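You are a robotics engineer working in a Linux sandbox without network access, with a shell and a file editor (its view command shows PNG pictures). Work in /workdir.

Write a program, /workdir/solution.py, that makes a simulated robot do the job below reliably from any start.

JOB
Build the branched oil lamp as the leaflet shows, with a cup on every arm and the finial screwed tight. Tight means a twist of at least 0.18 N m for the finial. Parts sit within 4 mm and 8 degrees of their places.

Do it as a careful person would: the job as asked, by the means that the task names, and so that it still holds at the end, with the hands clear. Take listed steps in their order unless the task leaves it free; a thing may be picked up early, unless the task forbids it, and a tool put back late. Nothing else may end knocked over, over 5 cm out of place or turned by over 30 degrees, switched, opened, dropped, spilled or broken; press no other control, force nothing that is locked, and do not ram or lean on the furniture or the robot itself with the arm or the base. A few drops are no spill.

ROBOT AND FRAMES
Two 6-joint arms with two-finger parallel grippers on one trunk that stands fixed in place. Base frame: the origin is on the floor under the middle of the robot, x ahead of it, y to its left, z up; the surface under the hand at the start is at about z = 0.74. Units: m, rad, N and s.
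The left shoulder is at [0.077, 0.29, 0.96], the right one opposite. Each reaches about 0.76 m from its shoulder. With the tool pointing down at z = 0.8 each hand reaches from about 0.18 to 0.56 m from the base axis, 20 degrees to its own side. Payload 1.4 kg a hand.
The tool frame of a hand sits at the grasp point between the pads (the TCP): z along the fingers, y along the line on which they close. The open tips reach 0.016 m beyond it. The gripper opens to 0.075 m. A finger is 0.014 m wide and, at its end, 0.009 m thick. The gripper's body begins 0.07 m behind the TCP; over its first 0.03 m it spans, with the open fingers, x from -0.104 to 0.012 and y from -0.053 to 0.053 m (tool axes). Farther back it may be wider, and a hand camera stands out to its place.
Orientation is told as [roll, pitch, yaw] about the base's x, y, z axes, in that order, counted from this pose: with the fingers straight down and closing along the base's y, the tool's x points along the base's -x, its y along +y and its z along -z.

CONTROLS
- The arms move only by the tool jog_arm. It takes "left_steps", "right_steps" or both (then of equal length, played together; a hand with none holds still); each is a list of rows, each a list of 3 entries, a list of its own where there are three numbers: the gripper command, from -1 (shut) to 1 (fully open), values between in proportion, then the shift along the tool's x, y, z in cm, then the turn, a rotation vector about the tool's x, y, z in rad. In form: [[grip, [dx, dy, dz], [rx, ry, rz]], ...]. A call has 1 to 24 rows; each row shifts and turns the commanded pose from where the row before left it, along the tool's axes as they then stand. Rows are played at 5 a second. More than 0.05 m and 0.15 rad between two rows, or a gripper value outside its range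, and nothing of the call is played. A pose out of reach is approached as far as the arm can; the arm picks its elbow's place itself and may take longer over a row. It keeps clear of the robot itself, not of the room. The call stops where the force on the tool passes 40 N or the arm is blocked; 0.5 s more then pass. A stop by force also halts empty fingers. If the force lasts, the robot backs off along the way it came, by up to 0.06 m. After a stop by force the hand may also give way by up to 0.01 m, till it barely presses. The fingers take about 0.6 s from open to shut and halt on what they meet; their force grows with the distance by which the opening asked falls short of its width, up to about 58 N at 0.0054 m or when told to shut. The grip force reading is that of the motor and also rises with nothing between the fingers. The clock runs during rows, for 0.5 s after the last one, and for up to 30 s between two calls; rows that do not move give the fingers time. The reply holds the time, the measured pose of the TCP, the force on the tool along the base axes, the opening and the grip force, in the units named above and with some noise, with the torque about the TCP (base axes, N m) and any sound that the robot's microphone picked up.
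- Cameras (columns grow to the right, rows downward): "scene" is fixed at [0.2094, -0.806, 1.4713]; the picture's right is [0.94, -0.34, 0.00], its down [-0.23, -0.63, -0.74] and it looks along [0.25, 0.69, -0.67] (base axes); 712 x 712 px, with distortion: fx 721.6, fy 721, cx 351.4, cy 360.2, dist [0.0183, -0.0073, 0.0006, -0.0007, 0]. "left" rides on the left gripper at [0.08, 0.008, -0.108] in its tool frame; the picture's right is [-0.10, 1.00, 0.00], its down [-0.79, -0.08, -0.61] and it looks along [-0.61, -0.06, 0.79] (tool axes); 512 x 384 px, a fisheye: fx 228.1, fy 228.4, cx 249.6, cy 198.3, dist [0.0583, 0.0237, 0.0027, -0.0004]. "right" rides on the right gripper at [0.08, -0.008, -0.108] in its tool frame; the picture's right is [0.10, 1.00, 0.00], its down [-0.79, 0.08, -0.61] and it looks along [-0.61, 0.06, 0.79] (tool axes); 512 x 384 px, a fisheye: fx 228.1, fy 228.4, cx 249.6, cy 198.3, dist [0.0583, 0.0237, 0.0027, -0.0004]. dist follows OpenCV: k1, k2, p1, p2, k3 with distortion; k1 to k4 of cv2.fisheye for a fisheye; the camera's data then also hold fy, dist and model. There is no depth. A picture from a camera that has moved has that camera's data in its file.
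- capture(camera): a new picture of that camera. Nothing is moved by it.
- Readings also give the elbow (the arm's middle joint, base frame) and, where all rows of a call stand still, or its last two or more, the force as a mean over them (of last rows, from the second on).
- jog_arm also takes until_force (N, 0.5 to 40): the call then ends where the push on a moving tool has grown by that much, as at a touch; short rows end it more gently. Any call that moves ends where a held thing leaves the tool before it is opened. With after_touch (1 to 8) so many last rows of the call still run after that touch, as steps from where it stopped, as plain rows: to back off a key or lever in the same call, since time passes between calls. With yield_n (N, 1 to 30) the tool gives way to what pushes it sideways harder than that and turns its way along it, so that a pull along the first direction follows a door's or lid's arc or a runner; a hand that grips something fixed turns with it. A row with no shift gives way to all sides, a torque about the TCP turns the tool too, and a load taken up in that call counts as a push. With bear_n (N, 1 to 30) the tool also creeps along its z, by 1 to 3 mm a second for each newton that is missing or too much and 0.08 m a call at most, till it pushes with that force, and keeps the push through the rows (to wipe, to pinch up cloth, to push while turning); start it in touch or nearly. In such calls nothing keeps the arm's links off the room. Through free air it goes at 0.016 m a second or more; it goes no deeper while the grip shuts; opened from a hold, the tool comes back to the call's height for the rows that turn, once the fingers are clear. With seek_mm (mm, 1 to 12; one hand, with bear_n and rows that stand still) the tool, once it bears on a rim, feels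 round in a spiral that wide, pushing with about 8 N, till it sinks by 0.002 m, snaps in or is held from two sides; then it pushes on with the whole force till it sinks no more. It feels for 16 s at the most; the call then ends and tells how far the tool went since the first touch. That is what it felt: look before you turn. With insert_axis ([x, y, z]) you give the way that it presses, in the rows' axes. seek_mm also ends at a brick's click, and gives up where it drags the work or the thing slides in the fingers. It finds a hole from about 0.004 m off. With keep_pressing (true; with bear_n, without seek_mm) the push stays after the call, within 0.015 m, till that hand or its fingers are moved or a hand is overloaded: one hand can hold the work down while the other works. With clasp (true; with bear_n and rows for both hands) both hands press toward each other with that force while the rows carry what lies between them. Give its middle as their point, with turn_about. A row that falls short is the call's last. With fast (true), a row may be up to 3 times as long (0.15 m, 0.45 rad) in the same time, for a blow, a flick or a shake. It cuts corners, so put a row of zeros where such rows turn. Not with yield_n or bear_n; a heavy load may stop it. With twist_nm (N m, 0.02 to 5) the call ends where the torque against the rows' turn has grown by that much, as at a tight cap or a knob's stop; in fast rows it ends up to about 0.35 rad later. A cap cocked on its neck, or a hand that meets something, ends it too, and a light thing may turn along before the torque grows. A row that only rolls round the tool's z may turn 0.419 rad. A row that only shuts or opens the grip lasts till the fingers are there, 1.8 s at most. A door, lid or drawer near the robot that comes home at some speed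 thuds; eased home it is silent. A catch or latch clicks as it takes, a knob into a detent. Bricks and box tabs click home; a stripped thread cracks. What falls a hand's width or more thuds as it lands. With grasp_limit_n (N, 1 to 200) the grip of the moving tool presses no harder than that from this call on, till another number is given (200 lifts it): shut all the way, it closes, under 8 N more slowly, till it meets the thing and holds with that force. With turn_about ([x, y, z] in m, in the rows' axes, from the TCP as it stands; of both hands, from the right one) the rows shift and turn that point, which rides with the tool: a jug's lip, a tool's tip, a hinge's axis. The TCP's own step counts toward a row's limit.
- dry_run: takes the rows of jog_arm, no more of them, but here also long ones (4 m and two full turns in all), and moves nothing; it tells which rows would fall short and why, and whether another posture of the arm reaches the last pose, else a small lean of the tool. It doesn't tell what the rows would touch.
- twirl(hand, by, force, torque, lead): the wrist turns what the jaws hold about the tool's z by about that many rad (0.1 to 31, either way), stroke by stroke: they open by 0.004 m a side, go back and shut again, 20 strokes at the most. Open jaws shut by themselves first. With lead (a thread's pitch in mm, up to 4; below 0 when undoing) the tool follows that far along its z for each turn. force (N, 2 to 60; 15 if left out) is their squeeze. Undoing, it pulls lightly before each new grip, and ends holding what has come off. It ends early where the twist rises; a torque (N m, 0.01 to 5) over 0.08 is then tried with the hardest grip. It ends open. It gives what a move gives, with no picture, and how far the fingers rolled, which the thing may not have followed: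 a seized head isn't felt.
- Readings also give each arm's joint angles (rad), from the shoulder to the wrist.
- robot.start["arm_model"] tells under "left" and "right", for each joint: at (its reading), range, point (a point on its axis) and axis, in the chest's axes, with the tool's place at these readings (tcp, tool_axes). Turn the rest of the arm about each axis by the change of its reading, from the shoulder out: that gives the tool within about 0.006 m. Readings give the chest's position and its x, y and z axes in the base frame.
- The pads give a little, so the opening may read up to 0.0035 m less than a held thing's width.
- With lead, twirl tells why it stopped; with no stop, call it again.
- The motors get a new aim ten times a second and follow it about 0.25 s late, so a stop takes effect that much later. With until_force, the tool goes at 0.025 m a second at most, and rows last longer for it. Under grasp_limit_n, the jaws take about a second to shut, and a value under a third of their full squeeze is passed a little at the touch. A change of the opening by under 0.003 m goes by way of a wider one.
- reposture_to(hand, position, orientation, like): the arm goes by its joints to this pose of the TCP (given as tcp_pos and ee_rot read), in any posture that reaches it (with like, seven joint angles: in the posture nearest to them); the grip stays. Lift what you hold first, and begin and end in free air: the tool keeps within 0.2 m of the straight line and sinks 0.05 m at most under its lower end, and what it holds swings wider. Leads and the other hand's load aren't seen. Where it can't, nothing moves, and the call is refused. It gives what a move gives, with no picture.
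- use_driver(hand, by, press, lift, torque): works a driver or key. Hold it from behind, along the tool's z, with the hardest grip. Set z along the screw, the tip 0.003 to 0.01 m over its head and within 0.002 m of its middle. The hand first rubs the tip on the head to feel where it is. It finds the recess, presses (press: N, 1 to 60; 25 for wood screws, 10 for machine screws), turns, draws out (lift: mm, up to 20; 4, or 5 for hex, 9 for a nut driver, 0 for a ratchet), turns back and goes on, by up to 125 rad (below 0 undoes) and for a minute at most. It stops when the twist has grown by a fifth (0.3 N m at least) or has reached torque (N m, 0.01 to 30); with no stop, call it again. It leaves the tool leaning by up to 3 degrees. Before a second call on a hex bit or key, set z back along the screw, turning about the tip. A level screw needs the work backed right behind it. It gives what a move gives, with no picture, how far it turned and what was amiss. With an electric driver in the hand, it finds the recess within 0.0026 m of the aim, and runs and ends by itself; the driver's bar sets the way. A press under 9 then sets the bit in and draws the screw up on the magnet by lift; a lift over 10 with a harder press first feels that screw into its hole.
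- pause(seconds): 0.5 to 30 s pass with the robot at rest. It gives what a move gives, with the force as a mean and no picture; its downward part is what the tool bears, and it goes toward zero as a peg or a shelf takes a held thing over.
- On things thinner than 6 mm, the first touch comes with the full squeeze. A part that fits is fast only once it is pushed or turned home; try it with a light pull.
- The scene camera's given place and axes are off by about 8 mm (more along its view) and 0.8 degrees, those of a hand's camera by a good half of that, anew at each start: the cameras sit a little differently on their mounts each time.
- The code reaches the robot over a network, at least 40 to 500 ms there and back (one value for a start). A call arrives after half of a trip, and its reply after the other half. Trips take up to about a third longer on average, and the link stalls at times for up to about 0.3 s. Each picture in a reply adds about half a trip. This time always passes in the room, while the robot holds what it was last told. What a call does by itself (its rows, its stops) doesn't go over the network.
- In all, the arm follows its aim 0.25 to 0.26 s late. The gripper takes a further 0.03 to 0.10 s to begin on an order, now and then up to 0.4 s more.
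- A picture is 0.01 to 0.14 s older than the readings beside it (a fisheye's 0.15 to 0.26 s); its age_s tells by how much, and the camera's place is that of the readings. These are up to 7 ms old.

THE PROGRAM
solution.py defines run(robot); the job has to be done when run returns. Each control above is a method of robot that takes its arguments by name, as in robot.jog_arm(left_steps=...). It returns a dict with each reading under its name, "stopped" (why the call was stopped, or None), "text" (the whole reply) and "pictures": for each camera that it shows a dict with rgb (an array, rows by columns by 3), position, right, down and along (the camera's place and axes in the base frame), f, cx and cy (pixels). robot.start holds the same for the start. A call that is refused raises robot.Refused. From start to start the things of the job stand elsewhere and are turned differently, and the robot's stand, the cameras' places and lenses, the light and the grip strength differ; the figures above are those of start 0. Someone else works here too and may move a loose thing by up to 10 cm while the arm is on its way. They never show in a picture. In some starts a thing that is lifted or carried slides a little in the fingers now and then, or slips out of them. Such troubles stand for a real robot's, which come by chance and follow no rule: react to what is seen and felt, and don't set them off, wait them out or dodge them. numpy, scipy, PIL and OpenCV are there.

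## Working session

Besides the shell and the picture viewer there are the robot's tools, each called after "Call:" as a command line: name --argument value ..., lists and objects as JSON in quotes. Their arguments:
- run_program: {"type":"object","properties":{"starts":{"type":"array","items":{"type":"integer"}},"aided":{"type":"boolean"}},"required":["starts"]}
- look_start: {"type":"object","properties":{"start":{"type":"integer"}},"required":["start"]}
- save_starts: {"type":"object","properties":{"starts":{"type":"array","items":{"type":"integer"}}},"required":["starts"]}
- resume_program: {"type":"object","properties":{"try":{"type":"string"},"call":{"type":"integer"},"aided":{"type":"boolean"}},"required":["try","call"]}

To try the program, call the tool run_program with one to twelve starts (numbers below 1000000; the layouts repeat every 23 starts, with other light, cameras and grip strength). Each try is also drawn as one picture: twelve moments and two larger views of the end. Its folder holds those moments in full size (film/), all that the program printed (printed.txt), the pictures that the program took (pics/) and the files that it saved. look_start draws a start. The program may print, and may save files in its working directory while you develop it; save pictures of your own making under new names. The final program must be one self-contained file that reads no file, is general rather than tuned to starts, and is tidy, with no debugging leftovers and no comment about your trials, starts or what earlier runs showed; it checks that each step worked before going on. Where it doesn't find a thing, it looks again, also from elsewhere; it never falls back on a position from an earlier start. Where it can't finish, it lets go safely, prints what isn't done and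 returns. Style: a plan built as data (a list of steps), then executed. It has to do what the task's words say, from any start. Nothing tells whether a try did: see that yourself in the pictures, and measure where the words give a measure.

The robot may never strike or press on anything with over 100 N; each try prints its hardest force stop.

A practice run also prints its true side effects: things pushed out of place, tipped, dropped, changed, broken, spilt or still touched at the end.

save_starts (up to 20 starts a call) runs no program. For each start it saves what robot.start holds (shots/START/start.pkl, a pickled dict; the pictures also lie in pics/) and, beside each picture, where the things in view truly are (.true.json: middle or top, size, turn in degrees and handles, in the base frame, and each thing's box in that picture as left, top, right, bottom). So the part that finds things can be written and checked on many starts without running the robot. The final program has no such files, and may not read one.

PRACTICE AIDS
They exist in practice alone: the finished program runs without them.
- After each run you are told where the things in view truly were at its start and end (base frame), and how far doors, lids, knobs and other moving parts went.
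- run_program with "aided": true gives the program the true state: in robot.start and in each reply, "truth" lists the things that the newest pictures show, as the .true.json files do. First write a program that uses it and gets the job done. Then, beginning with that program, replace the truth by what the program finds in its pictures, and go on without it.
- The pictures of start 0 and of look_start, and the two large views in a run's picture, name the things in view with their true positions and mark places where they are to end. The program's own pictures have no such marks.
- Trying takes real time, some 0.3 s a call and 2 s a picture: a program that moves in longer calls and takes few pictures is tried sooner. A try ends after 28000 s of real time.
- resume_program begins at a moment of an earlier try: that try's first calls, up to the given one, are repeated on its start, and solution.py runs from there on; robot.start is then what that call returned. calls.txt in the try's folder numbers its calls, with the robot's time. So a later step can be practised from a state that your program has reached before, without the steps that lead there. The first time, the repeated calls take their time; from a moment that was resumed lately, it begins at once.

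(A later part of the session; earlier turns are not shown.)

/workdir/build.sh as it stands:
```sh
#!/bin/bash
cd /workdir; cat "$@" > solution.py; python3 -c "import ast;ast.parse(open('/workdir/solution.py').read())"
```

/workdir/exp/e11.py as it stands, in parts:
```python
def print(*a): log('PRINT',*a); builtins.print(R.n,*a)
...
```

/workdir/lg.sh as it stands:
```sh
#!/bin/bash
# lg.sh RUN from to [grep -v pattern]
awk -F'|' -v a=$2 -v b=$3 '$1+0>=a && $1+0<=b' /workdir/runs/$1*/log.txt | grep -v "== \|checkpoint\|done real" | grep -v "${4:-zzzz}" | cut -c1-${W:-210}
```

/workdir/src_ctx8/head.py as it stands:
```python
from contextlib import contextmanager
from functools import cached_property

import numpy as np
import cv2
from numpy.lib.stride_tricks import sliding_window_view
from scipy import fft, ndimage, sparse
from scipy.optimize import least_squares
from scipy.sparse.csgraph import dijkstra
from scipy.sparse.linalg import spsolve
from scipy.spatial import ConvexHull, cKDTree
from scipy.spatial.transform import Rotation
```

```bash
cd /workdir; W=190 ./lg.sh 023_start24 1202 1345 "settle\|glide" | head -50; grep "sits" runs/023*/log.txt | sed 's/.*sits//' | tr -d '[]' | python3 -c "
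import sys,numpy as np
A=np.array([l.split() for l in sys.stdin],float); np.set_printoptions(precision=1,suppress=True)
print(len(A),np.percentile(np.linalg.norm(A[:,:3],axis=1),[50,75,90,95,99]),np.percentile(np.linalg.norm(A[:,3:5],axis=1),[50,75,90,95,99]))"
```

```text
1202|2965   fit finial [0.6 0.6 0.2 0.  1.8 0.2] l=0.09 s=0.10/108,0.22/13 | bowl [-0.8  0.4  0.6 -0.2 -0.5 -0.1] l=0.26 s=0.36/54,0.30/68 loc [0, 0]
1202|2965   FIN end on rod [ 0.02 -0.03  6.55  0.96 -1.13  0.13] over bowl [0.07 0.18 6.96] tool [  3.17 -10.15 208.44] F [-0.43  5.38  2.78] w 51.0 q [ 22.   12.4  98.5  66.7  86.5 116.3]
1205|2968   fit finial [-0.1 -0.1 -0.   0.2 -0.2  0.1] l=0.03 s=0.16/111,0.12/46 loc [0, 0]
1213|2990   fit finial [ 0.2  0.1 -0.1 -0.6  0.2  0.1] l=0.02 s=0.45/91,0.36/75,0.38/92 loc [1, 1, 1]
1213|2990   sits [-0.41  0.1  -0.64  3.37  3.99  0.03]
1213|2990    true off [('foot', array([  0.5,  -2.1, -97.1])), ('finial', None)]
1219|3004   fit cup [ 0.3  0.7 -0.2  0.3 -0.4 -0.6] l=0.71 s=0.90/20,0.78/96,0.61/98 loc [1, 1, 1]
1219|3004   sits [ 0.39 -0.39  1.09  2.3  -0.2   0.69]
1219|3004   fit cup [-0.5 -0.1  0.1  0.2  0.4  0.1] l=0.77 s=0.69/81,1.00/40,0.78/92 loc [1, 1, 1]
1219|3004   sits [-0.15  0.87 -2.51  1.21  0.09  0.72]
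1219|3004   fit cup [-0.2 -0.1  0.2 -0.1  0.5  0.2] l=0.66 s=0.95/41,0.75/4,0.70/47 loc [1, 1, 1]
1219|3004   sits [-0.15  0.37  1.52 -1.72 -1.56 -0.06]
1219|3004   fit cup [-0.1  0.1 -0.3  0.  -0.4  0.4] l=0.59 s=0.92/51,0.92/24,0.80/20 loc [1, 1, 1]
1219|3004   sits [-0.42 -0.58 -3.14  2.32 -4.24  1.62]
1225|3016   fit cup [-0.5  0.6 -0.1  0.  -0.4 -0.8] l=0.44 s=0.60/99,0.42/98,0.49/98 loc [1, 1, 1]
1225|3016   sits [-2.34 -0.64 -3.38  0.74  0.48 -1.94]
1235|3032    true off [('foot', array([  0.1,  -1.8, -97.1]))]
1240|3053   fit cup [ 0.4  0.2 -0.   0.   0.   0. ] l=0.22 s=0.25/78 loc [1]
1253|3083    true off [('foot', array([  0.1,  -1.8, -97.1]))]
1258|3105   fit cup [-0.   0.1  0.1  0.   0.1  0.5] l=0.79 s=0.80/76 loc [1]
1267|3143   fit cup [-0.2 -0.1  0.1 -0.   0.2 -0.6] l=0.84 s=0.80/88 loc [1]
1270|3152   fit cup [-0.  -0.2  0.  -0.1 -0.1 -2.5] l=0.82 s=0.74/88 loc [0]
1272|3158   width 38.4 of 40.6
1274|3160   fit cup [-0.   0.1 -0.2 -0.1  1.  -0.4] l=0.67 s=0.65/29 loc [1]
1277|3167   fit cup [ 0.4  0.2 -0.3  0.5 -2.1 -0.1] l=0.80 s=0.84/43 loc [1]
1283|3177   fit cup [-0.1  0.   0.  -0.   0.  -0. ] l=0.79 s=0.71/88 loc [1]
1288|3195   fit cup [-0.1 -0.1  0.  -0.   0.   0. ] l=0.85 s=0.85/87 loc [1]
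1291|3204   fit cup [-0.1 -0.   0.   0.  -0.  -0. ] l=0.81 s=0.73/100 loc [1]
1293|3210   width 39.2 of 40.6
1295|3212   fit cup [-0. -0.  0.  0.  0.  0.] l=0.79 s=0.80/62 loc [1]
1298|3221   fit cup [ 0.1  0.  -0.   0.  -0.1  0. ] l=0.20 s=0.56/62 loc [1]
1301|3227   fit cup [-4.4 -1.2 -1.6 -0.   0.4  0.1] l=-0.02 s=0.60/62,0.23/58 | long arm [ 2.8  0.1 -1.2  2.8  1.   0.2] l=0.45 s=0.29/80,0.59/214 | cross hub [ 2.3  0.8 -0.   1.4  0.8  0.1]
1301|3227   fit cup [ 0.3  0.1  0.2 -0.4 -0.1 -0. ] l=0.37 s=0.63/62,0.94/30 loc [0, 0]
1301|3227   fit cup [-2.6 -1.2 -0.8 -0.3  0.4  0. ] l=0.01 s=0.65/62,0.05/55 | long arm [-2.4 -1.1 -1.5  2.6  2.  -1.2] l=0.42 s=0.28/81,0.57/212 | cross hub [-2.  -1.4 -0.7  1.6  0.5 -0.5] 
1301|3227   fit cup [-1.6 -1.2  1.2 -0.3  0.5 -0. ] l=0.06 s=0.63/62,0.10/56 | long arm [ 0.1  0.2 -0.1  1.1  0.8 -0.4] l=0.45 s=0.32/77,0.60/212 | cross hub [ 0.2  0.   0.   0.5  0.4 -0.1] 
1301|3227   off [ 7.33  7.72 31.4  -0.43  6.56  3.15]
1308|3246   fit cup [ 5.1  2.8 -5.6  0.2 -1.  -0.2] l=0.10 s=0.52/58,0.41/26,0.33/46 | long arm [-1.8 -1.5 -2.2 -1.7 -5.4  0.5] l=0.43 s=0.19/58,0.69/204,0.46/68 | cross hub [-1.1 -1.   0.5 
1308|3246   fit cup [ 0.1 -0.5 -0.4 -1.3  0.6  0.5] l=0.25 s=0.27/82,0.91/61,0.71/75 loc [0, 0, 0]
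1308|3246   fit cup [-1.7 -1.8 -1.5  0.2 -0.9 -0. ] l=0.29 s=0.53/88,0.89/59,0.71/75 | long arm [-2.4 -0.5  0.4 -3.8 -3.2 -1.2] l=0.63 s=0.24/83,0.72/180,0.69/69 | cross hub [-1.3 -1.6  0.4 
1308|3246   off [-1.18  0.06 -3.79 28.53 -2.94  3.22]
1311|3258   tap [0. 0.] [ 0.02 -0.75 -6.16]
1314|3262   fit cup [-0.6  0.4  0.6  0.3  0.4  0. ] l=0.36 s=0.51/72,0.62/46 | long arm [ 0.8 -0.3  0.2  0.4  1.2  0.1] l=0.42 s=0.43/42,0.60/86 loc [0, 0]
1314|3262   plugged [ 0.13 -0.38 -0.17 -1.23  0.41 -0.1 ]
1314|3262   end [ 0.13 -0.38 -0.17 -1.23  0.41 -0.1 ]
1319|3267   fit cup [ 0.2 -0.3  0.  -0.5  0.6  0.2] l=0.23 s=0.48/109,0.61/111 loc [0, 0]
1319|3267   sits [0.01 0.   0.53 2.69 0.6  0.22]
1319|3267    true off [('foot', array([ -1.1,  -4.6, -97.1])), ('cup', array([-3.1, -4.5, -1.6])), ('cup', array([-4.4, -5.1, -0.5])), ('cup', array([ 24.1, 144.7,   3.6])), ('cup', array([-
1327|3287   fit cup [ 1.2  1.7 -0.8  0.2 -0.1 -1.3] l=0.70 s=0.00/0,0.72/112,0.69/117 loc [1, 1, 1]
1327|3287   sits [ 0.72 -1.18  2.66  5.21 -0.52  0.93]
1327|3287   fit cup [ 1.3  1.3 -0.5  2.3 -1.   0.5] l=0.85 s=0.83/103,0.83/101,0.92/25 loc [1, 1, 1]
109 [0.5 1.  2.7 4.4 8.3] [1.6 2.7 4.5 5.1 5.8]
```

View /workdir/runs/023_start38/film.png

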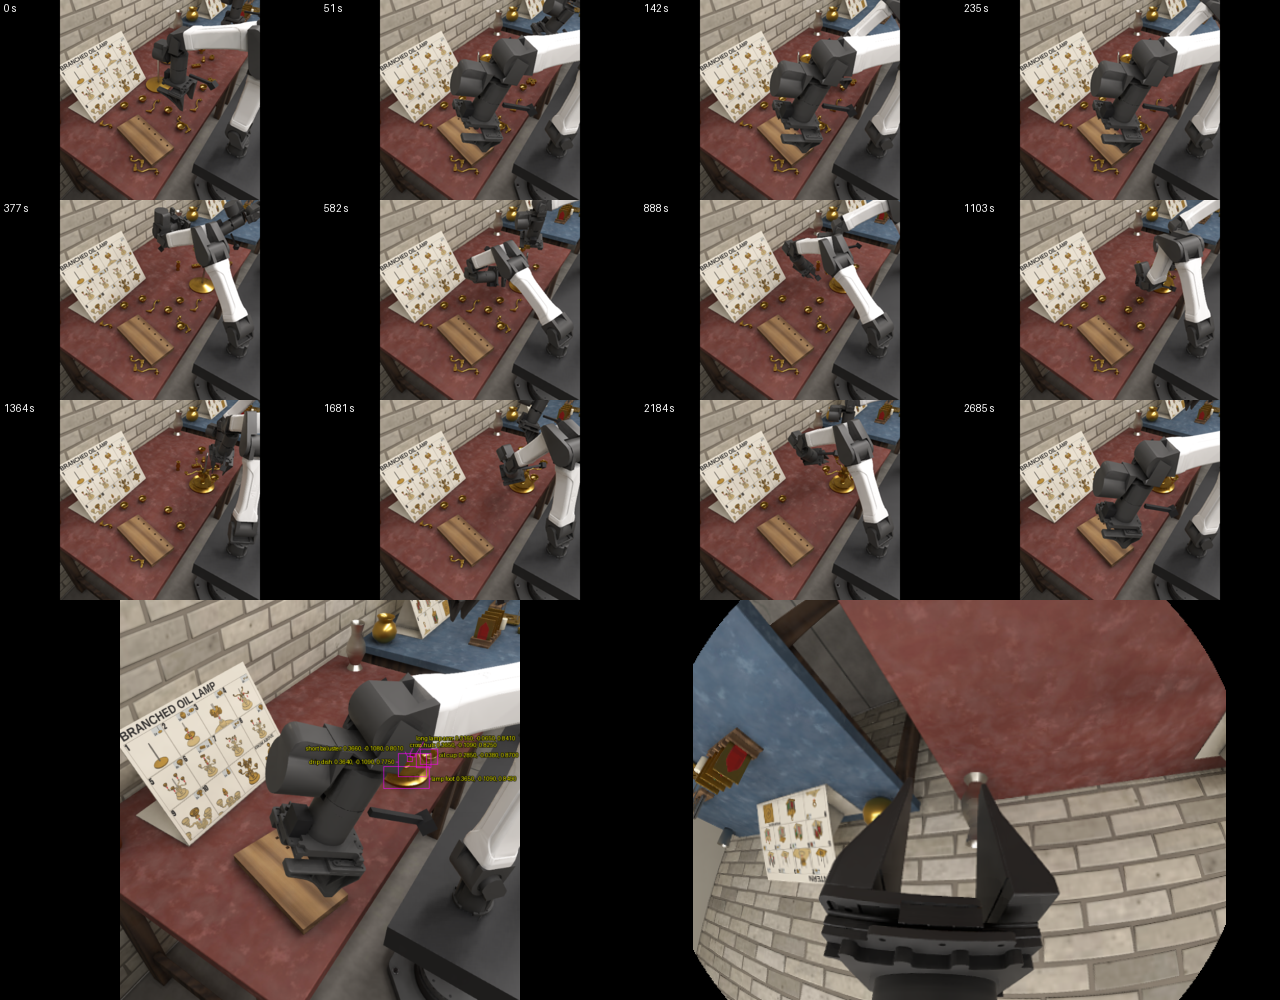

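```bash
cd /workdir; ls; wc -l src/*; cat mk.sh; cat edit.py
```

```text
build.sh
ck.py
crops.py
dev.py
dim.py
ds
edit.py
exp
held.py
lg.py
lg.sh
mk.sh
mkbench.py
mkds.py
mock.py
mockall.sh
mont.py
ov.py
ovs.py
pics
replay.py
runs
s10.py
s11.py
s12.py
s13.py
s14.py
s15.py
s7.py
s8.py
s9.py
sdbg.py
shots
solution.py
src
src_ctx4
src_ctx7
src_ctx8
start0
study1.py
study2.py
study3.py
study4.py
study5.py
study6.py
t1.py
t10.py
t11.py
t12.py
t13.py
t14.py
t15.py
t16.py
t17.py
t18.py
t19.py
t2.py
t20.py
t21.py
t22.py
t23.py
t24.py
t3.py
t4.py
t5.py
t6.py
t7.py
t8.py
t9.py
tdet.py
u1.py
u10.py
u2.py
u3.py
u4.py
u5.py
u6.py
u7.py
u8.py
u9.py
v
why.py
   206 src/bench.py
    76 src/body.py
   166 src/cam.py
    95 src/eyes.py
   332 src/find.py
   144 src/fit.py
   103 src/grasp.py
   217 src/hand.py
    12 src/head.py
   157 src/job.py
   146 src/kin.py
    58 src/parts.py
   352 src/plan.py
   166 src/shape.py
   320 src/skills.py
   219 src/table.py
  2769 total
#!/bin/bash
cd /workdir; f=""; for m in ${MODS:-head kin cam table shape fit body hand parts find eyes grasp bench plan skills job}; do f="$f src/$m.py"; done; ./build.sh $f "$@"
def sub(path,old,new,count=1):
    s=open(path).read(); assert old in s,(path,old[:60]); open(path,'w').write(s.replace(old,new,count))
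def block(path,start,end,new):
    s=open(path).read(); i=s.index(start); j=s.index(end,i+1) if end else len(s); open(path,'w').write(s[:i]+new+s[j:])
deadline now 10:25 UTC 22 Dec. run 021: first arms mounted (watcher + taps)
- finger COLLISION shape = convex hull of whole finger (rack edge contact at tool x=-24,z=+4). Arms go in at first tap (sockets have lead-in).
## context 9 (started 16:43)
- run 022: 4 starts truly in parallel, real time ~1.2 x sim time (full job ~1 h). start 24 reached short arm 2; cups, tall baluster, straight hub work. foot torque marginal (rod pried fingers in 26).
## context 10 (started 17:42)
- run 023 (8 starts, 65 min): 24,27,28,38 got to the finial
```

```bash
cd /workdir; cat src/head.py src/kin.py src/body.py src/hand.py
```

```text
from contextlib import contextmanager, suppress
from functools import cached_property

import numpy as np
import cv2
from numpy.lib.stride_tricks import sliding_window_view
from scipy import fft, ndimage, sparse
from scipy.optimize import least_squares
from scipy.sparse.csgraph import dijkstra
from scipy.sparse.linalg import spsolve
from scipy.spatial import ConvexHull, cKDTree
from scipy.spatial.transform import Rotation


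# ---------------------------------------------------------------- poses

EX, EY, EZ = np.eye(3)
DOWN = np.diag([-1.0, 1.0, -1.0])        # tool axes with the fingers straight down
TABLE = 0.74


def unit(v):
    v = np.asarray(v, float)
    return v / np.linalg.norm(v, axis=-1, keepdims=True)


def wrap(a):
    return (a + np.pi) % (2 * np.pi) - np.pi


def rot(v):
    """Rotation matrix of a rotation vector."""
    return cv2.Rodrigues(np.asarray(v, float).reshape(3, 1))[0]


def rotvec(R):
    return Rotation.from_matrix(R).as_rotvec()


def spin(axis, angle):
    """Rotation(s) about the x, y or z axis (0, 1, 2); angle may be an array."""
    angle = np.asarray(angle, float)
    c, s = np.cos(angle), np.sin(angle)
    R = np.zeros(angle.shape + (3, 3))
    i, j = (axis + 1) % 3, (axis + 2) % 3
    R[..., axis, axis] = 1
    R[..., i, i] = R[..., j, j] = c
    R[..., j, i], R[..., i, j] = s, -s
    return R


def swing(a, b):
    """The least rotation that takes the direction a to b."""
    axis = np.cross(a, b)
    if np.linalg.norm(axis) < 1e-6:
        axis = np.cross(a, np.eye(3)[np.abs(a).argmin()])
    return rot(unit(axis) * np.arccos(np.clip(unit(a) @ unit(b), -1, 1)))


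def pose(R=None, p=(0, 0, 0)):
    R = np.eye(3) if R is None else np.asarray(R, float)
    p = np.asarray(p, float)
    T = np.zeros(np.broadcast_shapes(R.shape[:-2], p.shape[:-1]) + (4, 4))
    T[..., :3, :3], T[..., :3, 3], T[..., 3, 3] = R, p, 1
    return T


def shift(x=0.0, y=0.0, z=0.0):
    return pose(p=(x, y, z))


def inv(T):
    Rt = np.swapaxes(T[..., :3, :3], -1, -2)
    return pose(Rt, -(Rt @ T[..., :3, 3:])[..., 0])


def apply(T, points):
    return np.asarray(points, float) @ np.swapaxes(T[..., :3, :3], -1, -2) + (
        T[:3, 3] if T.ndim == 2 else T[..., None, :3, 3])


def moved(T, d):
    """The pose T shifted by d along the base axes."""
    T = T.copy()
    T[..., :3, 3] += d
    return T


def twist(x):
    """Pose from six numbers: a shift and a rotation vector."""
    return pose(rot(x[3:6]), x[:3])


def untwist(T):
    return np.r_[T[:3, 3], rotvec(T[:3, :3])]


def gap(A, B):
    """Distance and angle between two poses."""
    d = untwist(inv(A) @ B)
    return np.linalg.norm(d[:3]), np.linalg.norm(d[3:])


def between(A, B, s):
    return A @ twist(s * untwist(inv(A) @ B))


# ---------------------------------------------------------------- kinematics

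SIDES = ('left', 'right')
SIGN = {'left': 1.0, 'right': -1.0}
Q_LOW = np.array([-2.583, -1.535, 0.035, -1.535, 0.035, -2.059])
Q_HIGH = np.array([3.019, 2.059, 3.054, 1.535, 3.106, 2.059])
UPPER_ARM, FOREARM, WRIST_DROP = 0.264, np.array([0.245, 0.0, 0.06]), 0.074
WRIST_IN_TOOL = np.array([-0.044, 0.0, -0.1663])


def shoulder(side):
    return np.array([0.06, 0.3 * SIGN[side], 0.96])


def link_frames(side, q):
    """Poses of the six links (the last one is the tool) for joint angles q (..., 6)."""
    q, s = np.asarray(q, float), SIGN[side]
    f1 = pose(spin(2, -s * q[..., 0]), shoulder(side))
    f2 = f1 @ pose(spin(1, q[..., 1]), (0.02, 0, 0))
    f3 = f2 @ pose(spin(1, q[..., 2] - np.pi / 2), (0, 0, UPPER_ARM))
    f4 = f3 @ pose(spin(1, q[..., 3] - np.pi / 2), FOREARM)
    f5 = f4 @ pose(spin(0, s * (q[..., 4] - np.pi / 2)), (0, 0, -WRIST_DROP))
    f6 = f5 @ pose(spin(2, s * q[..., 5]) @ DOWN) @ pose(p=-WRIST_IN_TOOL)
    return f1, f2, f3, f4, f5, f6


def forward(side, q):
    return link_frames(side, q)[5]


def inverse(side, T):
    """Joint angles for tool poses T (..., 4, 4), and how far (rad) they keep from the joints' ends."""
    s, R = SIGN[side], T[..., :3, :3]
    w = T[..., :3, 3] + R @ WRIST_IN_TOOL - shoulder(side)
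    azimuth = np.arctan2(w[..., 1], w[..., 0])
    M = spin(2, -azimuth) @ R @ DOWN
    pitch = np.arctan2(M[..., 0, 2], M[..., 2, 2])
    sway = -np.arcsin(np.clip(M[..., 1, 2], -1, 1))
    roll = np.arctan2(M[..., 1, 0], M[..., 1, 1])
    u = np.hypot(w[..., 0], w[..., 1]) - 0.02 + WRIST_DROP * np.sin(pitch)
    v = w[..., 2] + WRIST_DROP * np.cos(pitch)
    a, b = UPPER_ARM, np.linalg.norm(FOREARM)
    cosine = (u * u + v * v - a * a - b * b) / (2 * a * b)
    bend = np.arccos(np.clip(cosine, -1, 1))
    lean = np.arctan2(u, v) - np.arctan2(b * np.sin(bend), a + b * np.cos(bend))
    elbow = bend + np.arctan2(FOREARM[2], FOREARM[0])
    q = np.stack([-s * azimuth, lean, elbow, wrap(pitch - lean - elbow + np.pi),
                  np.pi / 2 + s * sway, s * roll], -1)
    room = np.minimum(q - Q_LOW, Q_HIGH - q).min(-1)
    room = np.minimum(room, np.where(cosine < 1, bend - 0.3, -0.3 - (cosine - 1)))
    return q, room


# ---------------------------------------------------------------- the robot's own bulk

def finger(sign):
    """One finger, from the pad's plane outward: its slim end, its broad root, and the hull that has to keep clear."""
    levels = ((16, -7, 7, 9), (0, -10, 8, 9), (-24, -32, 9, 15), (-52, -92, 10, 23), (-70, -92, 10, 24), (14, -11, 7, 9))
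    rings = np.array([[(x, sign * y, z) for x in (back, front) for y in (0, thick)] for z, back, front, thick in levels])
    return [convex(rings[span].reshape(-1, 3) / 1000, 0.008) for span in (np.s_[:3], np.s_[2:5], np.s_[:])]


def bulky(shape, berth):
    """The shape, marked as one that should keep further from things than a fingertip."""
    shape.berth = berth
    return shape


FINGERS = {sign: finger(sign) for sign in (-1, 1)}
PALM = [bulky(box(*spans, 0.012), 0.002) for spans in (((-104, 12), 106, (-100, -70)), ((-78, -10), 68, (-200, -100)))]
CAMERA = [bulky(box(*spans, 0.012), 0.002) for spans in (((-10, 88), 8, (-122, -114)), ((62, 98), 28, (-127, -92)))]
LIMBS = [(link, bulky(box(*spans, 0.02), 0.008)) for link, spans in (
    (1, (76, 76, (60, 264))), (2, ((-45, 90), 90, (-45, 90))), (2, ((90, 245), 60, (30, 90))), (3, ((-35, 95), 76, (-110, 35))))]
CORNERS = np.array([(7, 0, 16), (-7, 0, 16), (-92, 0, -52), (-104, 0, -70), (98, 0, -92)]) / 1000
TRUNK = np.vstack([box((60, 130), 860, (760, 880), 0.02).skin, box((-20, 60), 140, (900, 1400), 0.02).skin])


def gripper(side, tool, width, seen=False):
    """The solids of a gripper and their poses, as they are seen or else as they touch; tool may be a stack of poses."""
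    camera = tool @ shift(y=0.008 * SIGN[side])
    return ([(shape, tool) for shape in PALM] + [(shape, camera) for shape in CAMERA]
            + [(shape, tool @ pose(p=np.multiply.outer(sign * width / 2, EY)))
               for sign in (-1, 1) for shape in (FINGERS[sign][:2] if seen else FINGERS[sign][2:])])


def skin_of(solids):
    return np.vstack([apply(at, shape.skin) for shape, at in solids] + [np.zeros((0, 3))])


class Obstacles:
    """What an arm has to keep clear of: the table, and clouds of points that each ask for an extra margin."""
    AMPLE = 0.03

    def __init__(self, *clouds, table=True):
        self.clouds = [(cKDTree(points), extra) for points, extra in clouds if len(points)]
        self.table = table

    def __add__(self, other):
        both = Obstacles(table=self.table or other.table)
        both.clouds = self.clouds + other.clouds
        return both

    def wider(self, margin):
        wider = Obstacles(table=self.table)
        wider.clouds = [(tree, extra + margin) for tree, extra in self.clouds]
        return wider

    def room(self, solids, enough=AMPLE, least=-0.004):
        """The clearance, from the least that matters up to what is enough, for each of a stack of poses of solids."""
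        room = np.full(len(solids[0][1]), enough)
        for shape, poses in sorted(solids, key=lambda solid: -solid[0].berth):
            middles = poses[:, :3, :3] @ shape.middle + poses[:, :3, 3]
            if self.table and middles[:, 2].min() - shape.radius < TABLE + enough + 2 * shape.berth:
                room = np.minimum(room, (poses[:, 2, :3] @ shape.skin.T).min(1) + poses[:, 2, 3] - TABLE
                                  + 0.0015 - 2 * shape.berth)
            for tree, extra in self.clouds:
                extra += shape.berth
                reach = shape.radius + enough + extra
                for k in np.nonzero((tree.query(middles, distance_upper_bound=reach)[0] < reach) & (room > least))[0]:
                    if len(shape.solids) == 1:
                        near = tree.data[tree.query_ball_point(middles[k], reach)]
                        free = shape.depth((near - poses[k, :3, 3]) @ poses[k, :3, :3]).min()
                    else:
                        skin = apply(poses[k], shape.skin[::2])
                        free = tree.query(skin, distance_upper_bound=enough + extra + 0.002)[0].min() - 0.002
                    room[k] = min(room[k], free - extra)
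        return room


# ---------------------------------------------------------------- moving a hand

class Trouble(Exception):
    """A step did not work out."""


class Slip(Trouble):
    """A part has slipped out of the fingers."""

    def __init__(self, thing):
        super().__init__(f'the {thing.kind} slipped out of the fingers')
        self.thing = thing


class Hand:
    """One arm with its gripper and camera: its readings, its command, and its ways of moving."""
    OPEN = 0.075
    LEVER = np.array([0.4, 0.45, 0.35, 0.28, 0.2, 0.12])      # how far the hand moves for a turn of each joint
    FRICTION = np.radians([0.14, 0.45, -0.35, 0.32, 0.14, -0.17])     # how far each joint may stick off its aim
    STIFFNESS = np.array([80, 80, 80, 10, 10, 10])                    # N m per rad
    SHAKE = np.r_[np.linspace(2, 0.4, 14) * (-1) ** np.arange(14), 0]     # a dying shake brings the joints to their aims

    def __init__(self, robot, side):
        self.robot, self.side, self.linkage = robot, side, Linkage(side)
        self.offset, self.opening, self.guests, self.hold, self.other = np.eye(4), self.OPEN, [], None, None
        self.lens, self.view, self.rng = Lens(robot.start['pictures'][side]), None, np.random.default_rng(0)
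        self.sure, self.reply, self.contact, self.bias = True, robot.start, np.zeros(3), np.zeros(6)
        self.note(robot.start)
        self.command = self.reading

    def note(self, reply):
        turn = Rotation.from_euler('xyz', reply[self.side + '_ee_rot']).as_matrix()
        self.reading = pose(turn @ DOWN, reply[self.side + '_tcp_pos'])
        self.q, self.width = inverse(self.side, self.reading)[0], reply[self.side + '_width']
        self.force = np.array(reply.get(self.side + '_mean force', reply[self.side + '_contact_force']), float)

    def call(self, control, **arguments):
        self.reply = getattr(self.robot, control)(**arguments)
        self.note(self.reply)
        self.other.note(self.reply)

    @property
    def tool(self):
        """Where the tool truly is."""
        return self.offset @ self.linkage.tool(self.q)

    def joints(self, tool):
        return self.linkage.joints(inv(self.offset) @ tool)

    def rough_joints(self, tool):
        """Joint angles without the small bends, and their room: quick for many poses."""
        q, room = inverse(self.side, inv(self.linkage.base(self.linkage.numbers)) @ tool)
        q = q - self.linkage.numbers[:6]
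        return q, np.minimum(room, np.minimum(q - Q_LOW, Q_HIGH - q).min(-1))

    def solids(self, q=None, width=None, seen=False):
        """The solids of the gripper, and then those of the limbs."""
        frames = [self.offset @ f for f in self.linkage.frames(self.q if q is None else q)]
        return (gripper(self.side, frames[5], self.width if width is None else width, seen)
                + [(shape, frames[k]) for k, shape in LIMBS])

    @property
    def place(self):
        """Where the camera truly is."""
        return self.tool @ self.linkage.mount

    @property
    def chain(self):
        return [(self.view, False)]

    def trust(self, view):
        """Corrects the hand's place by that of its newest picture."""
        self.offset = view.at @ inv(self.linkage.tool(view.q) @ self.linkage.mount)

    @property
    def load(self):
        return self.guests[0] if self.guests else None

    @property
    def weight(self):
        return sum(WEIGHTS[thing.kind] for load in self.guests for thing in load.family)

    @property
    def grasp(self):
        """The tool's pose on what it holds."""
        return inv(self.linkage.mount @ self.load.at)

    def bulk(self, q=None, width=None):
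        """The solids of the arm and of what it holds."""
        solids, back = self.solids(q, width), inv(self.tool)
        return solids + [(thing.shape, solids[0][1] @ back @ thing.place) for load in self.guests for thing in load.family]

    def room(self, obstacles, q, enough=Obstacles.AMPLE, least=-0.004):
        return obstacles.room(self.bulk(q), enough, least)

    def play(self, aims, rest=0, **options):
        """Plays commanded poses as rows; tells why they were cut short, if they were."""
        aims = list(aims) + [aims[-1] if len(aims) else self.command] * rest
        grip = float(np.clip(2 * self.opening / self.OPEN - 1, -1, 1))
        for first in range(0, len(aims), 24):
            batch = [self.command] + aims[first:first + 24]
            moves = [untwist(inv(a) @ b) for a, b in zip(batch, batch[1:])]
            rows = [[grip, (100 * m[:3]).tolist(), m[3:].tolist()] for m in moves]
            self.call('jog_arm', **{self.side + '_steps': rows}, **options)
            stop = self.reply['stopped'] or ('out of reach' in self.reply['text'] and 'out of reach')
            self.command = self.reading if stop else batch[-1]
            if stop and self.load and 'left the tool' in stop:
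                raise Slip(self.load)
            if stop:
                return stop
        return None

    def braced(self, q):
        """What to ask of the soft joints, so that they come to these angles under the load and the contact that is meant."""
        rates = (forward(self.side, q + 1e-6 * np.eye(6)) - forward(self.side, q))[:, :3, 3] / 1e-6
        q = q + self.bias - rates @ (self.contact - self.weight * EZ) / self.STIFFNESS
        return np.clip(q, Q_LOW + (0.01, 0.01, 0.35, 0.01, 0.01, 0.01), Q_HIGH - 0.01)

    def aims(self, corners):
        """Commanded poses along straight lines between joint angles, in steps that a row allows."""
        aims, last, corners = [], self.command, [self.braced(q) for q in corners]
        for a, b in zip([inverse(self.side, self.command)[0]] + list(corners), corners):
            n = 1
            while True:
                leg = forward(self.side, a + np.linspace(0, 1, n + 1)[1:, None] * (b - a))
                worst = max(max(d / 0.04, t / 0.14) for d, t in map(gap, [last] + list(leg), leg))
                if worst <= 1:
                    break
                n = max(n + 1, int(n * worst))
            aims, last = aims + list(leg), leg[-1]
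        return aims

    def route(self, goal, obstacles, margin=0.012):
        """Joint angles, one after the other, that lead freely to the goal; None if there are none."""
        rng, ends = self.rng, np.array([self.q, goal])
        tools, slack = forward(self.side, ends), np.minimum(self.room(obstacles, ends) - 0.002, margin)
        away = [moved(T, d) for T in tools for d in (0.05 * EZ, 0.12 * EZ, 0.2 * EZ, -0.07 * T[:3, 2])]
        lifted, reach = inverse(self.side, np.array(away))
        drawn = ends[rng.integers(0, 2, 90)] + rng.normal(0, 0.3, (90, 6)) * (1, 0.6, 0.6, 1, 1, 1) - (0, 0.2, 0.2, 0, 0, 0)
        nodes = np.clip(np.vstack([lifted[reach > -0.4], drawn]), Q_LOW + 0.15, Q_HIGH - 0.15)
        nodes[:, 2] = np.maximum(nodes[:, 2], 0.6)
        nodes = np.vstack([ends, nodes])
        cost = np.linalg.norm((nodes[:, None] - nodes) * self.LEVER, axis=-1) + 0.03
        checked = set()
        for attempt in range(150):
            if attempt == 1:
                cramped = 2 + np.nonzero(self.room(obstacles, nodes[2:], margin) < margin)[0]
                cost[cramped], cost[:, cramped] = 0, 0
            before, path = dijkstra(cost, indices=0, return_predecessors=True)[1], [1]
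            while path[0] > 0:
                path.insert(0, before[path[0]])
            if path[0] < 0:
                return None
            for a, b in zip(path, path[1:]):
                if (a, b) not in checked:
                    s = steps(cost[a, b], 0.012)
                    q = nodes[a] + s[:, None] * (nodes[b] - nodes[a])
                    need = (slack + 0.2 * np.linalg.norm((q[:, None] - ends) * self.LEVER, axis=-1) - 0.003).min(1)
                    if (self.room(obstacles, q, margin) < np.minimum(need, margin)).any():
                        cost[a, b] = cost[b, a] = 0
                        break
                    checked.add((a, b))
            else:
                return nodes[path[1:]]
        return None

    def follow(self, tools, shake=False, **options):
        """Leads the tool along true poses, making up for the joints' friction."""
        path, room = self.joints(np.array(tools))
        if room.min() < -0.25:
            return 'out of reach'
        corners, way = [], np.zeros(6)
        for last, q in zip([self.q] + list(path), path):
            way = np.clip(way + (q - last) / 0.002, -1, 1)
            corners.append(q + np.abs(self.FRICTION) * way)
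        if shake:
            corners[-1:] = path[-1] + np.outer(self.SHAKE, self.FRICTION)
        return self.play(self.aims(corners), 1, **options)

    def glide(self, tool, pace=0.015, **options):
        """Moves the tool straight to a true pose."""
        start = self.tool
        distance, angle = gap(start, tool)
        n = max(pieces(distance, pace), pieces(angle, 0.1))
        return self.follow([between(start, tool, s) for s in np.arange(1, n + 1) / n], **options)

    def settle(self, tool, within=0.0012):
        """Glides through free air to a pose, and corrects till the readings agree."""
        before, bias = 0.025, self.bias
        for _ in range(3):
            stop = self.glide(tool, shake=True)
            distance, angle = gap(self.tool, tool)
            if stop or distance > max(0.0035, 0.6 * before):
                self.bias = bias
                raise Trouble(f'the {self.side} hand was held up')
            self.bias, before = self.bias + (0.5 if distance < 0.002 else 0.9) * (self.joints(tool)[0] - self.q), distance
            if distance < within and angle < 10 * within:
                break

    def travel(self, goal, obstacles, shake=False):
        """Goes through free air to these joint angles; tells whether it got there."""
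        self.offset, self.bias = np.eye(4), np.zeros(6)
        for _ in range(3):
            route = self.route(goal, obstacles)
            if route is None:
                return False
            way = np.sign(goal - np.vstack([self.q, route])[-2])
            end = goal + np.outer(self.SHAKE, self.FRICTION) if shake else [goal + 0.8 * way * np.abs(self.FRICTION)]
            if not self.play(self.aims([q for q in route for _ in range(2)] + list(end)), 1):
                return True
        return False

    def grip(self, opening, **options):
        self.opening = min(opening, self.OPEN)
        return self.play([], 2, **options)
```

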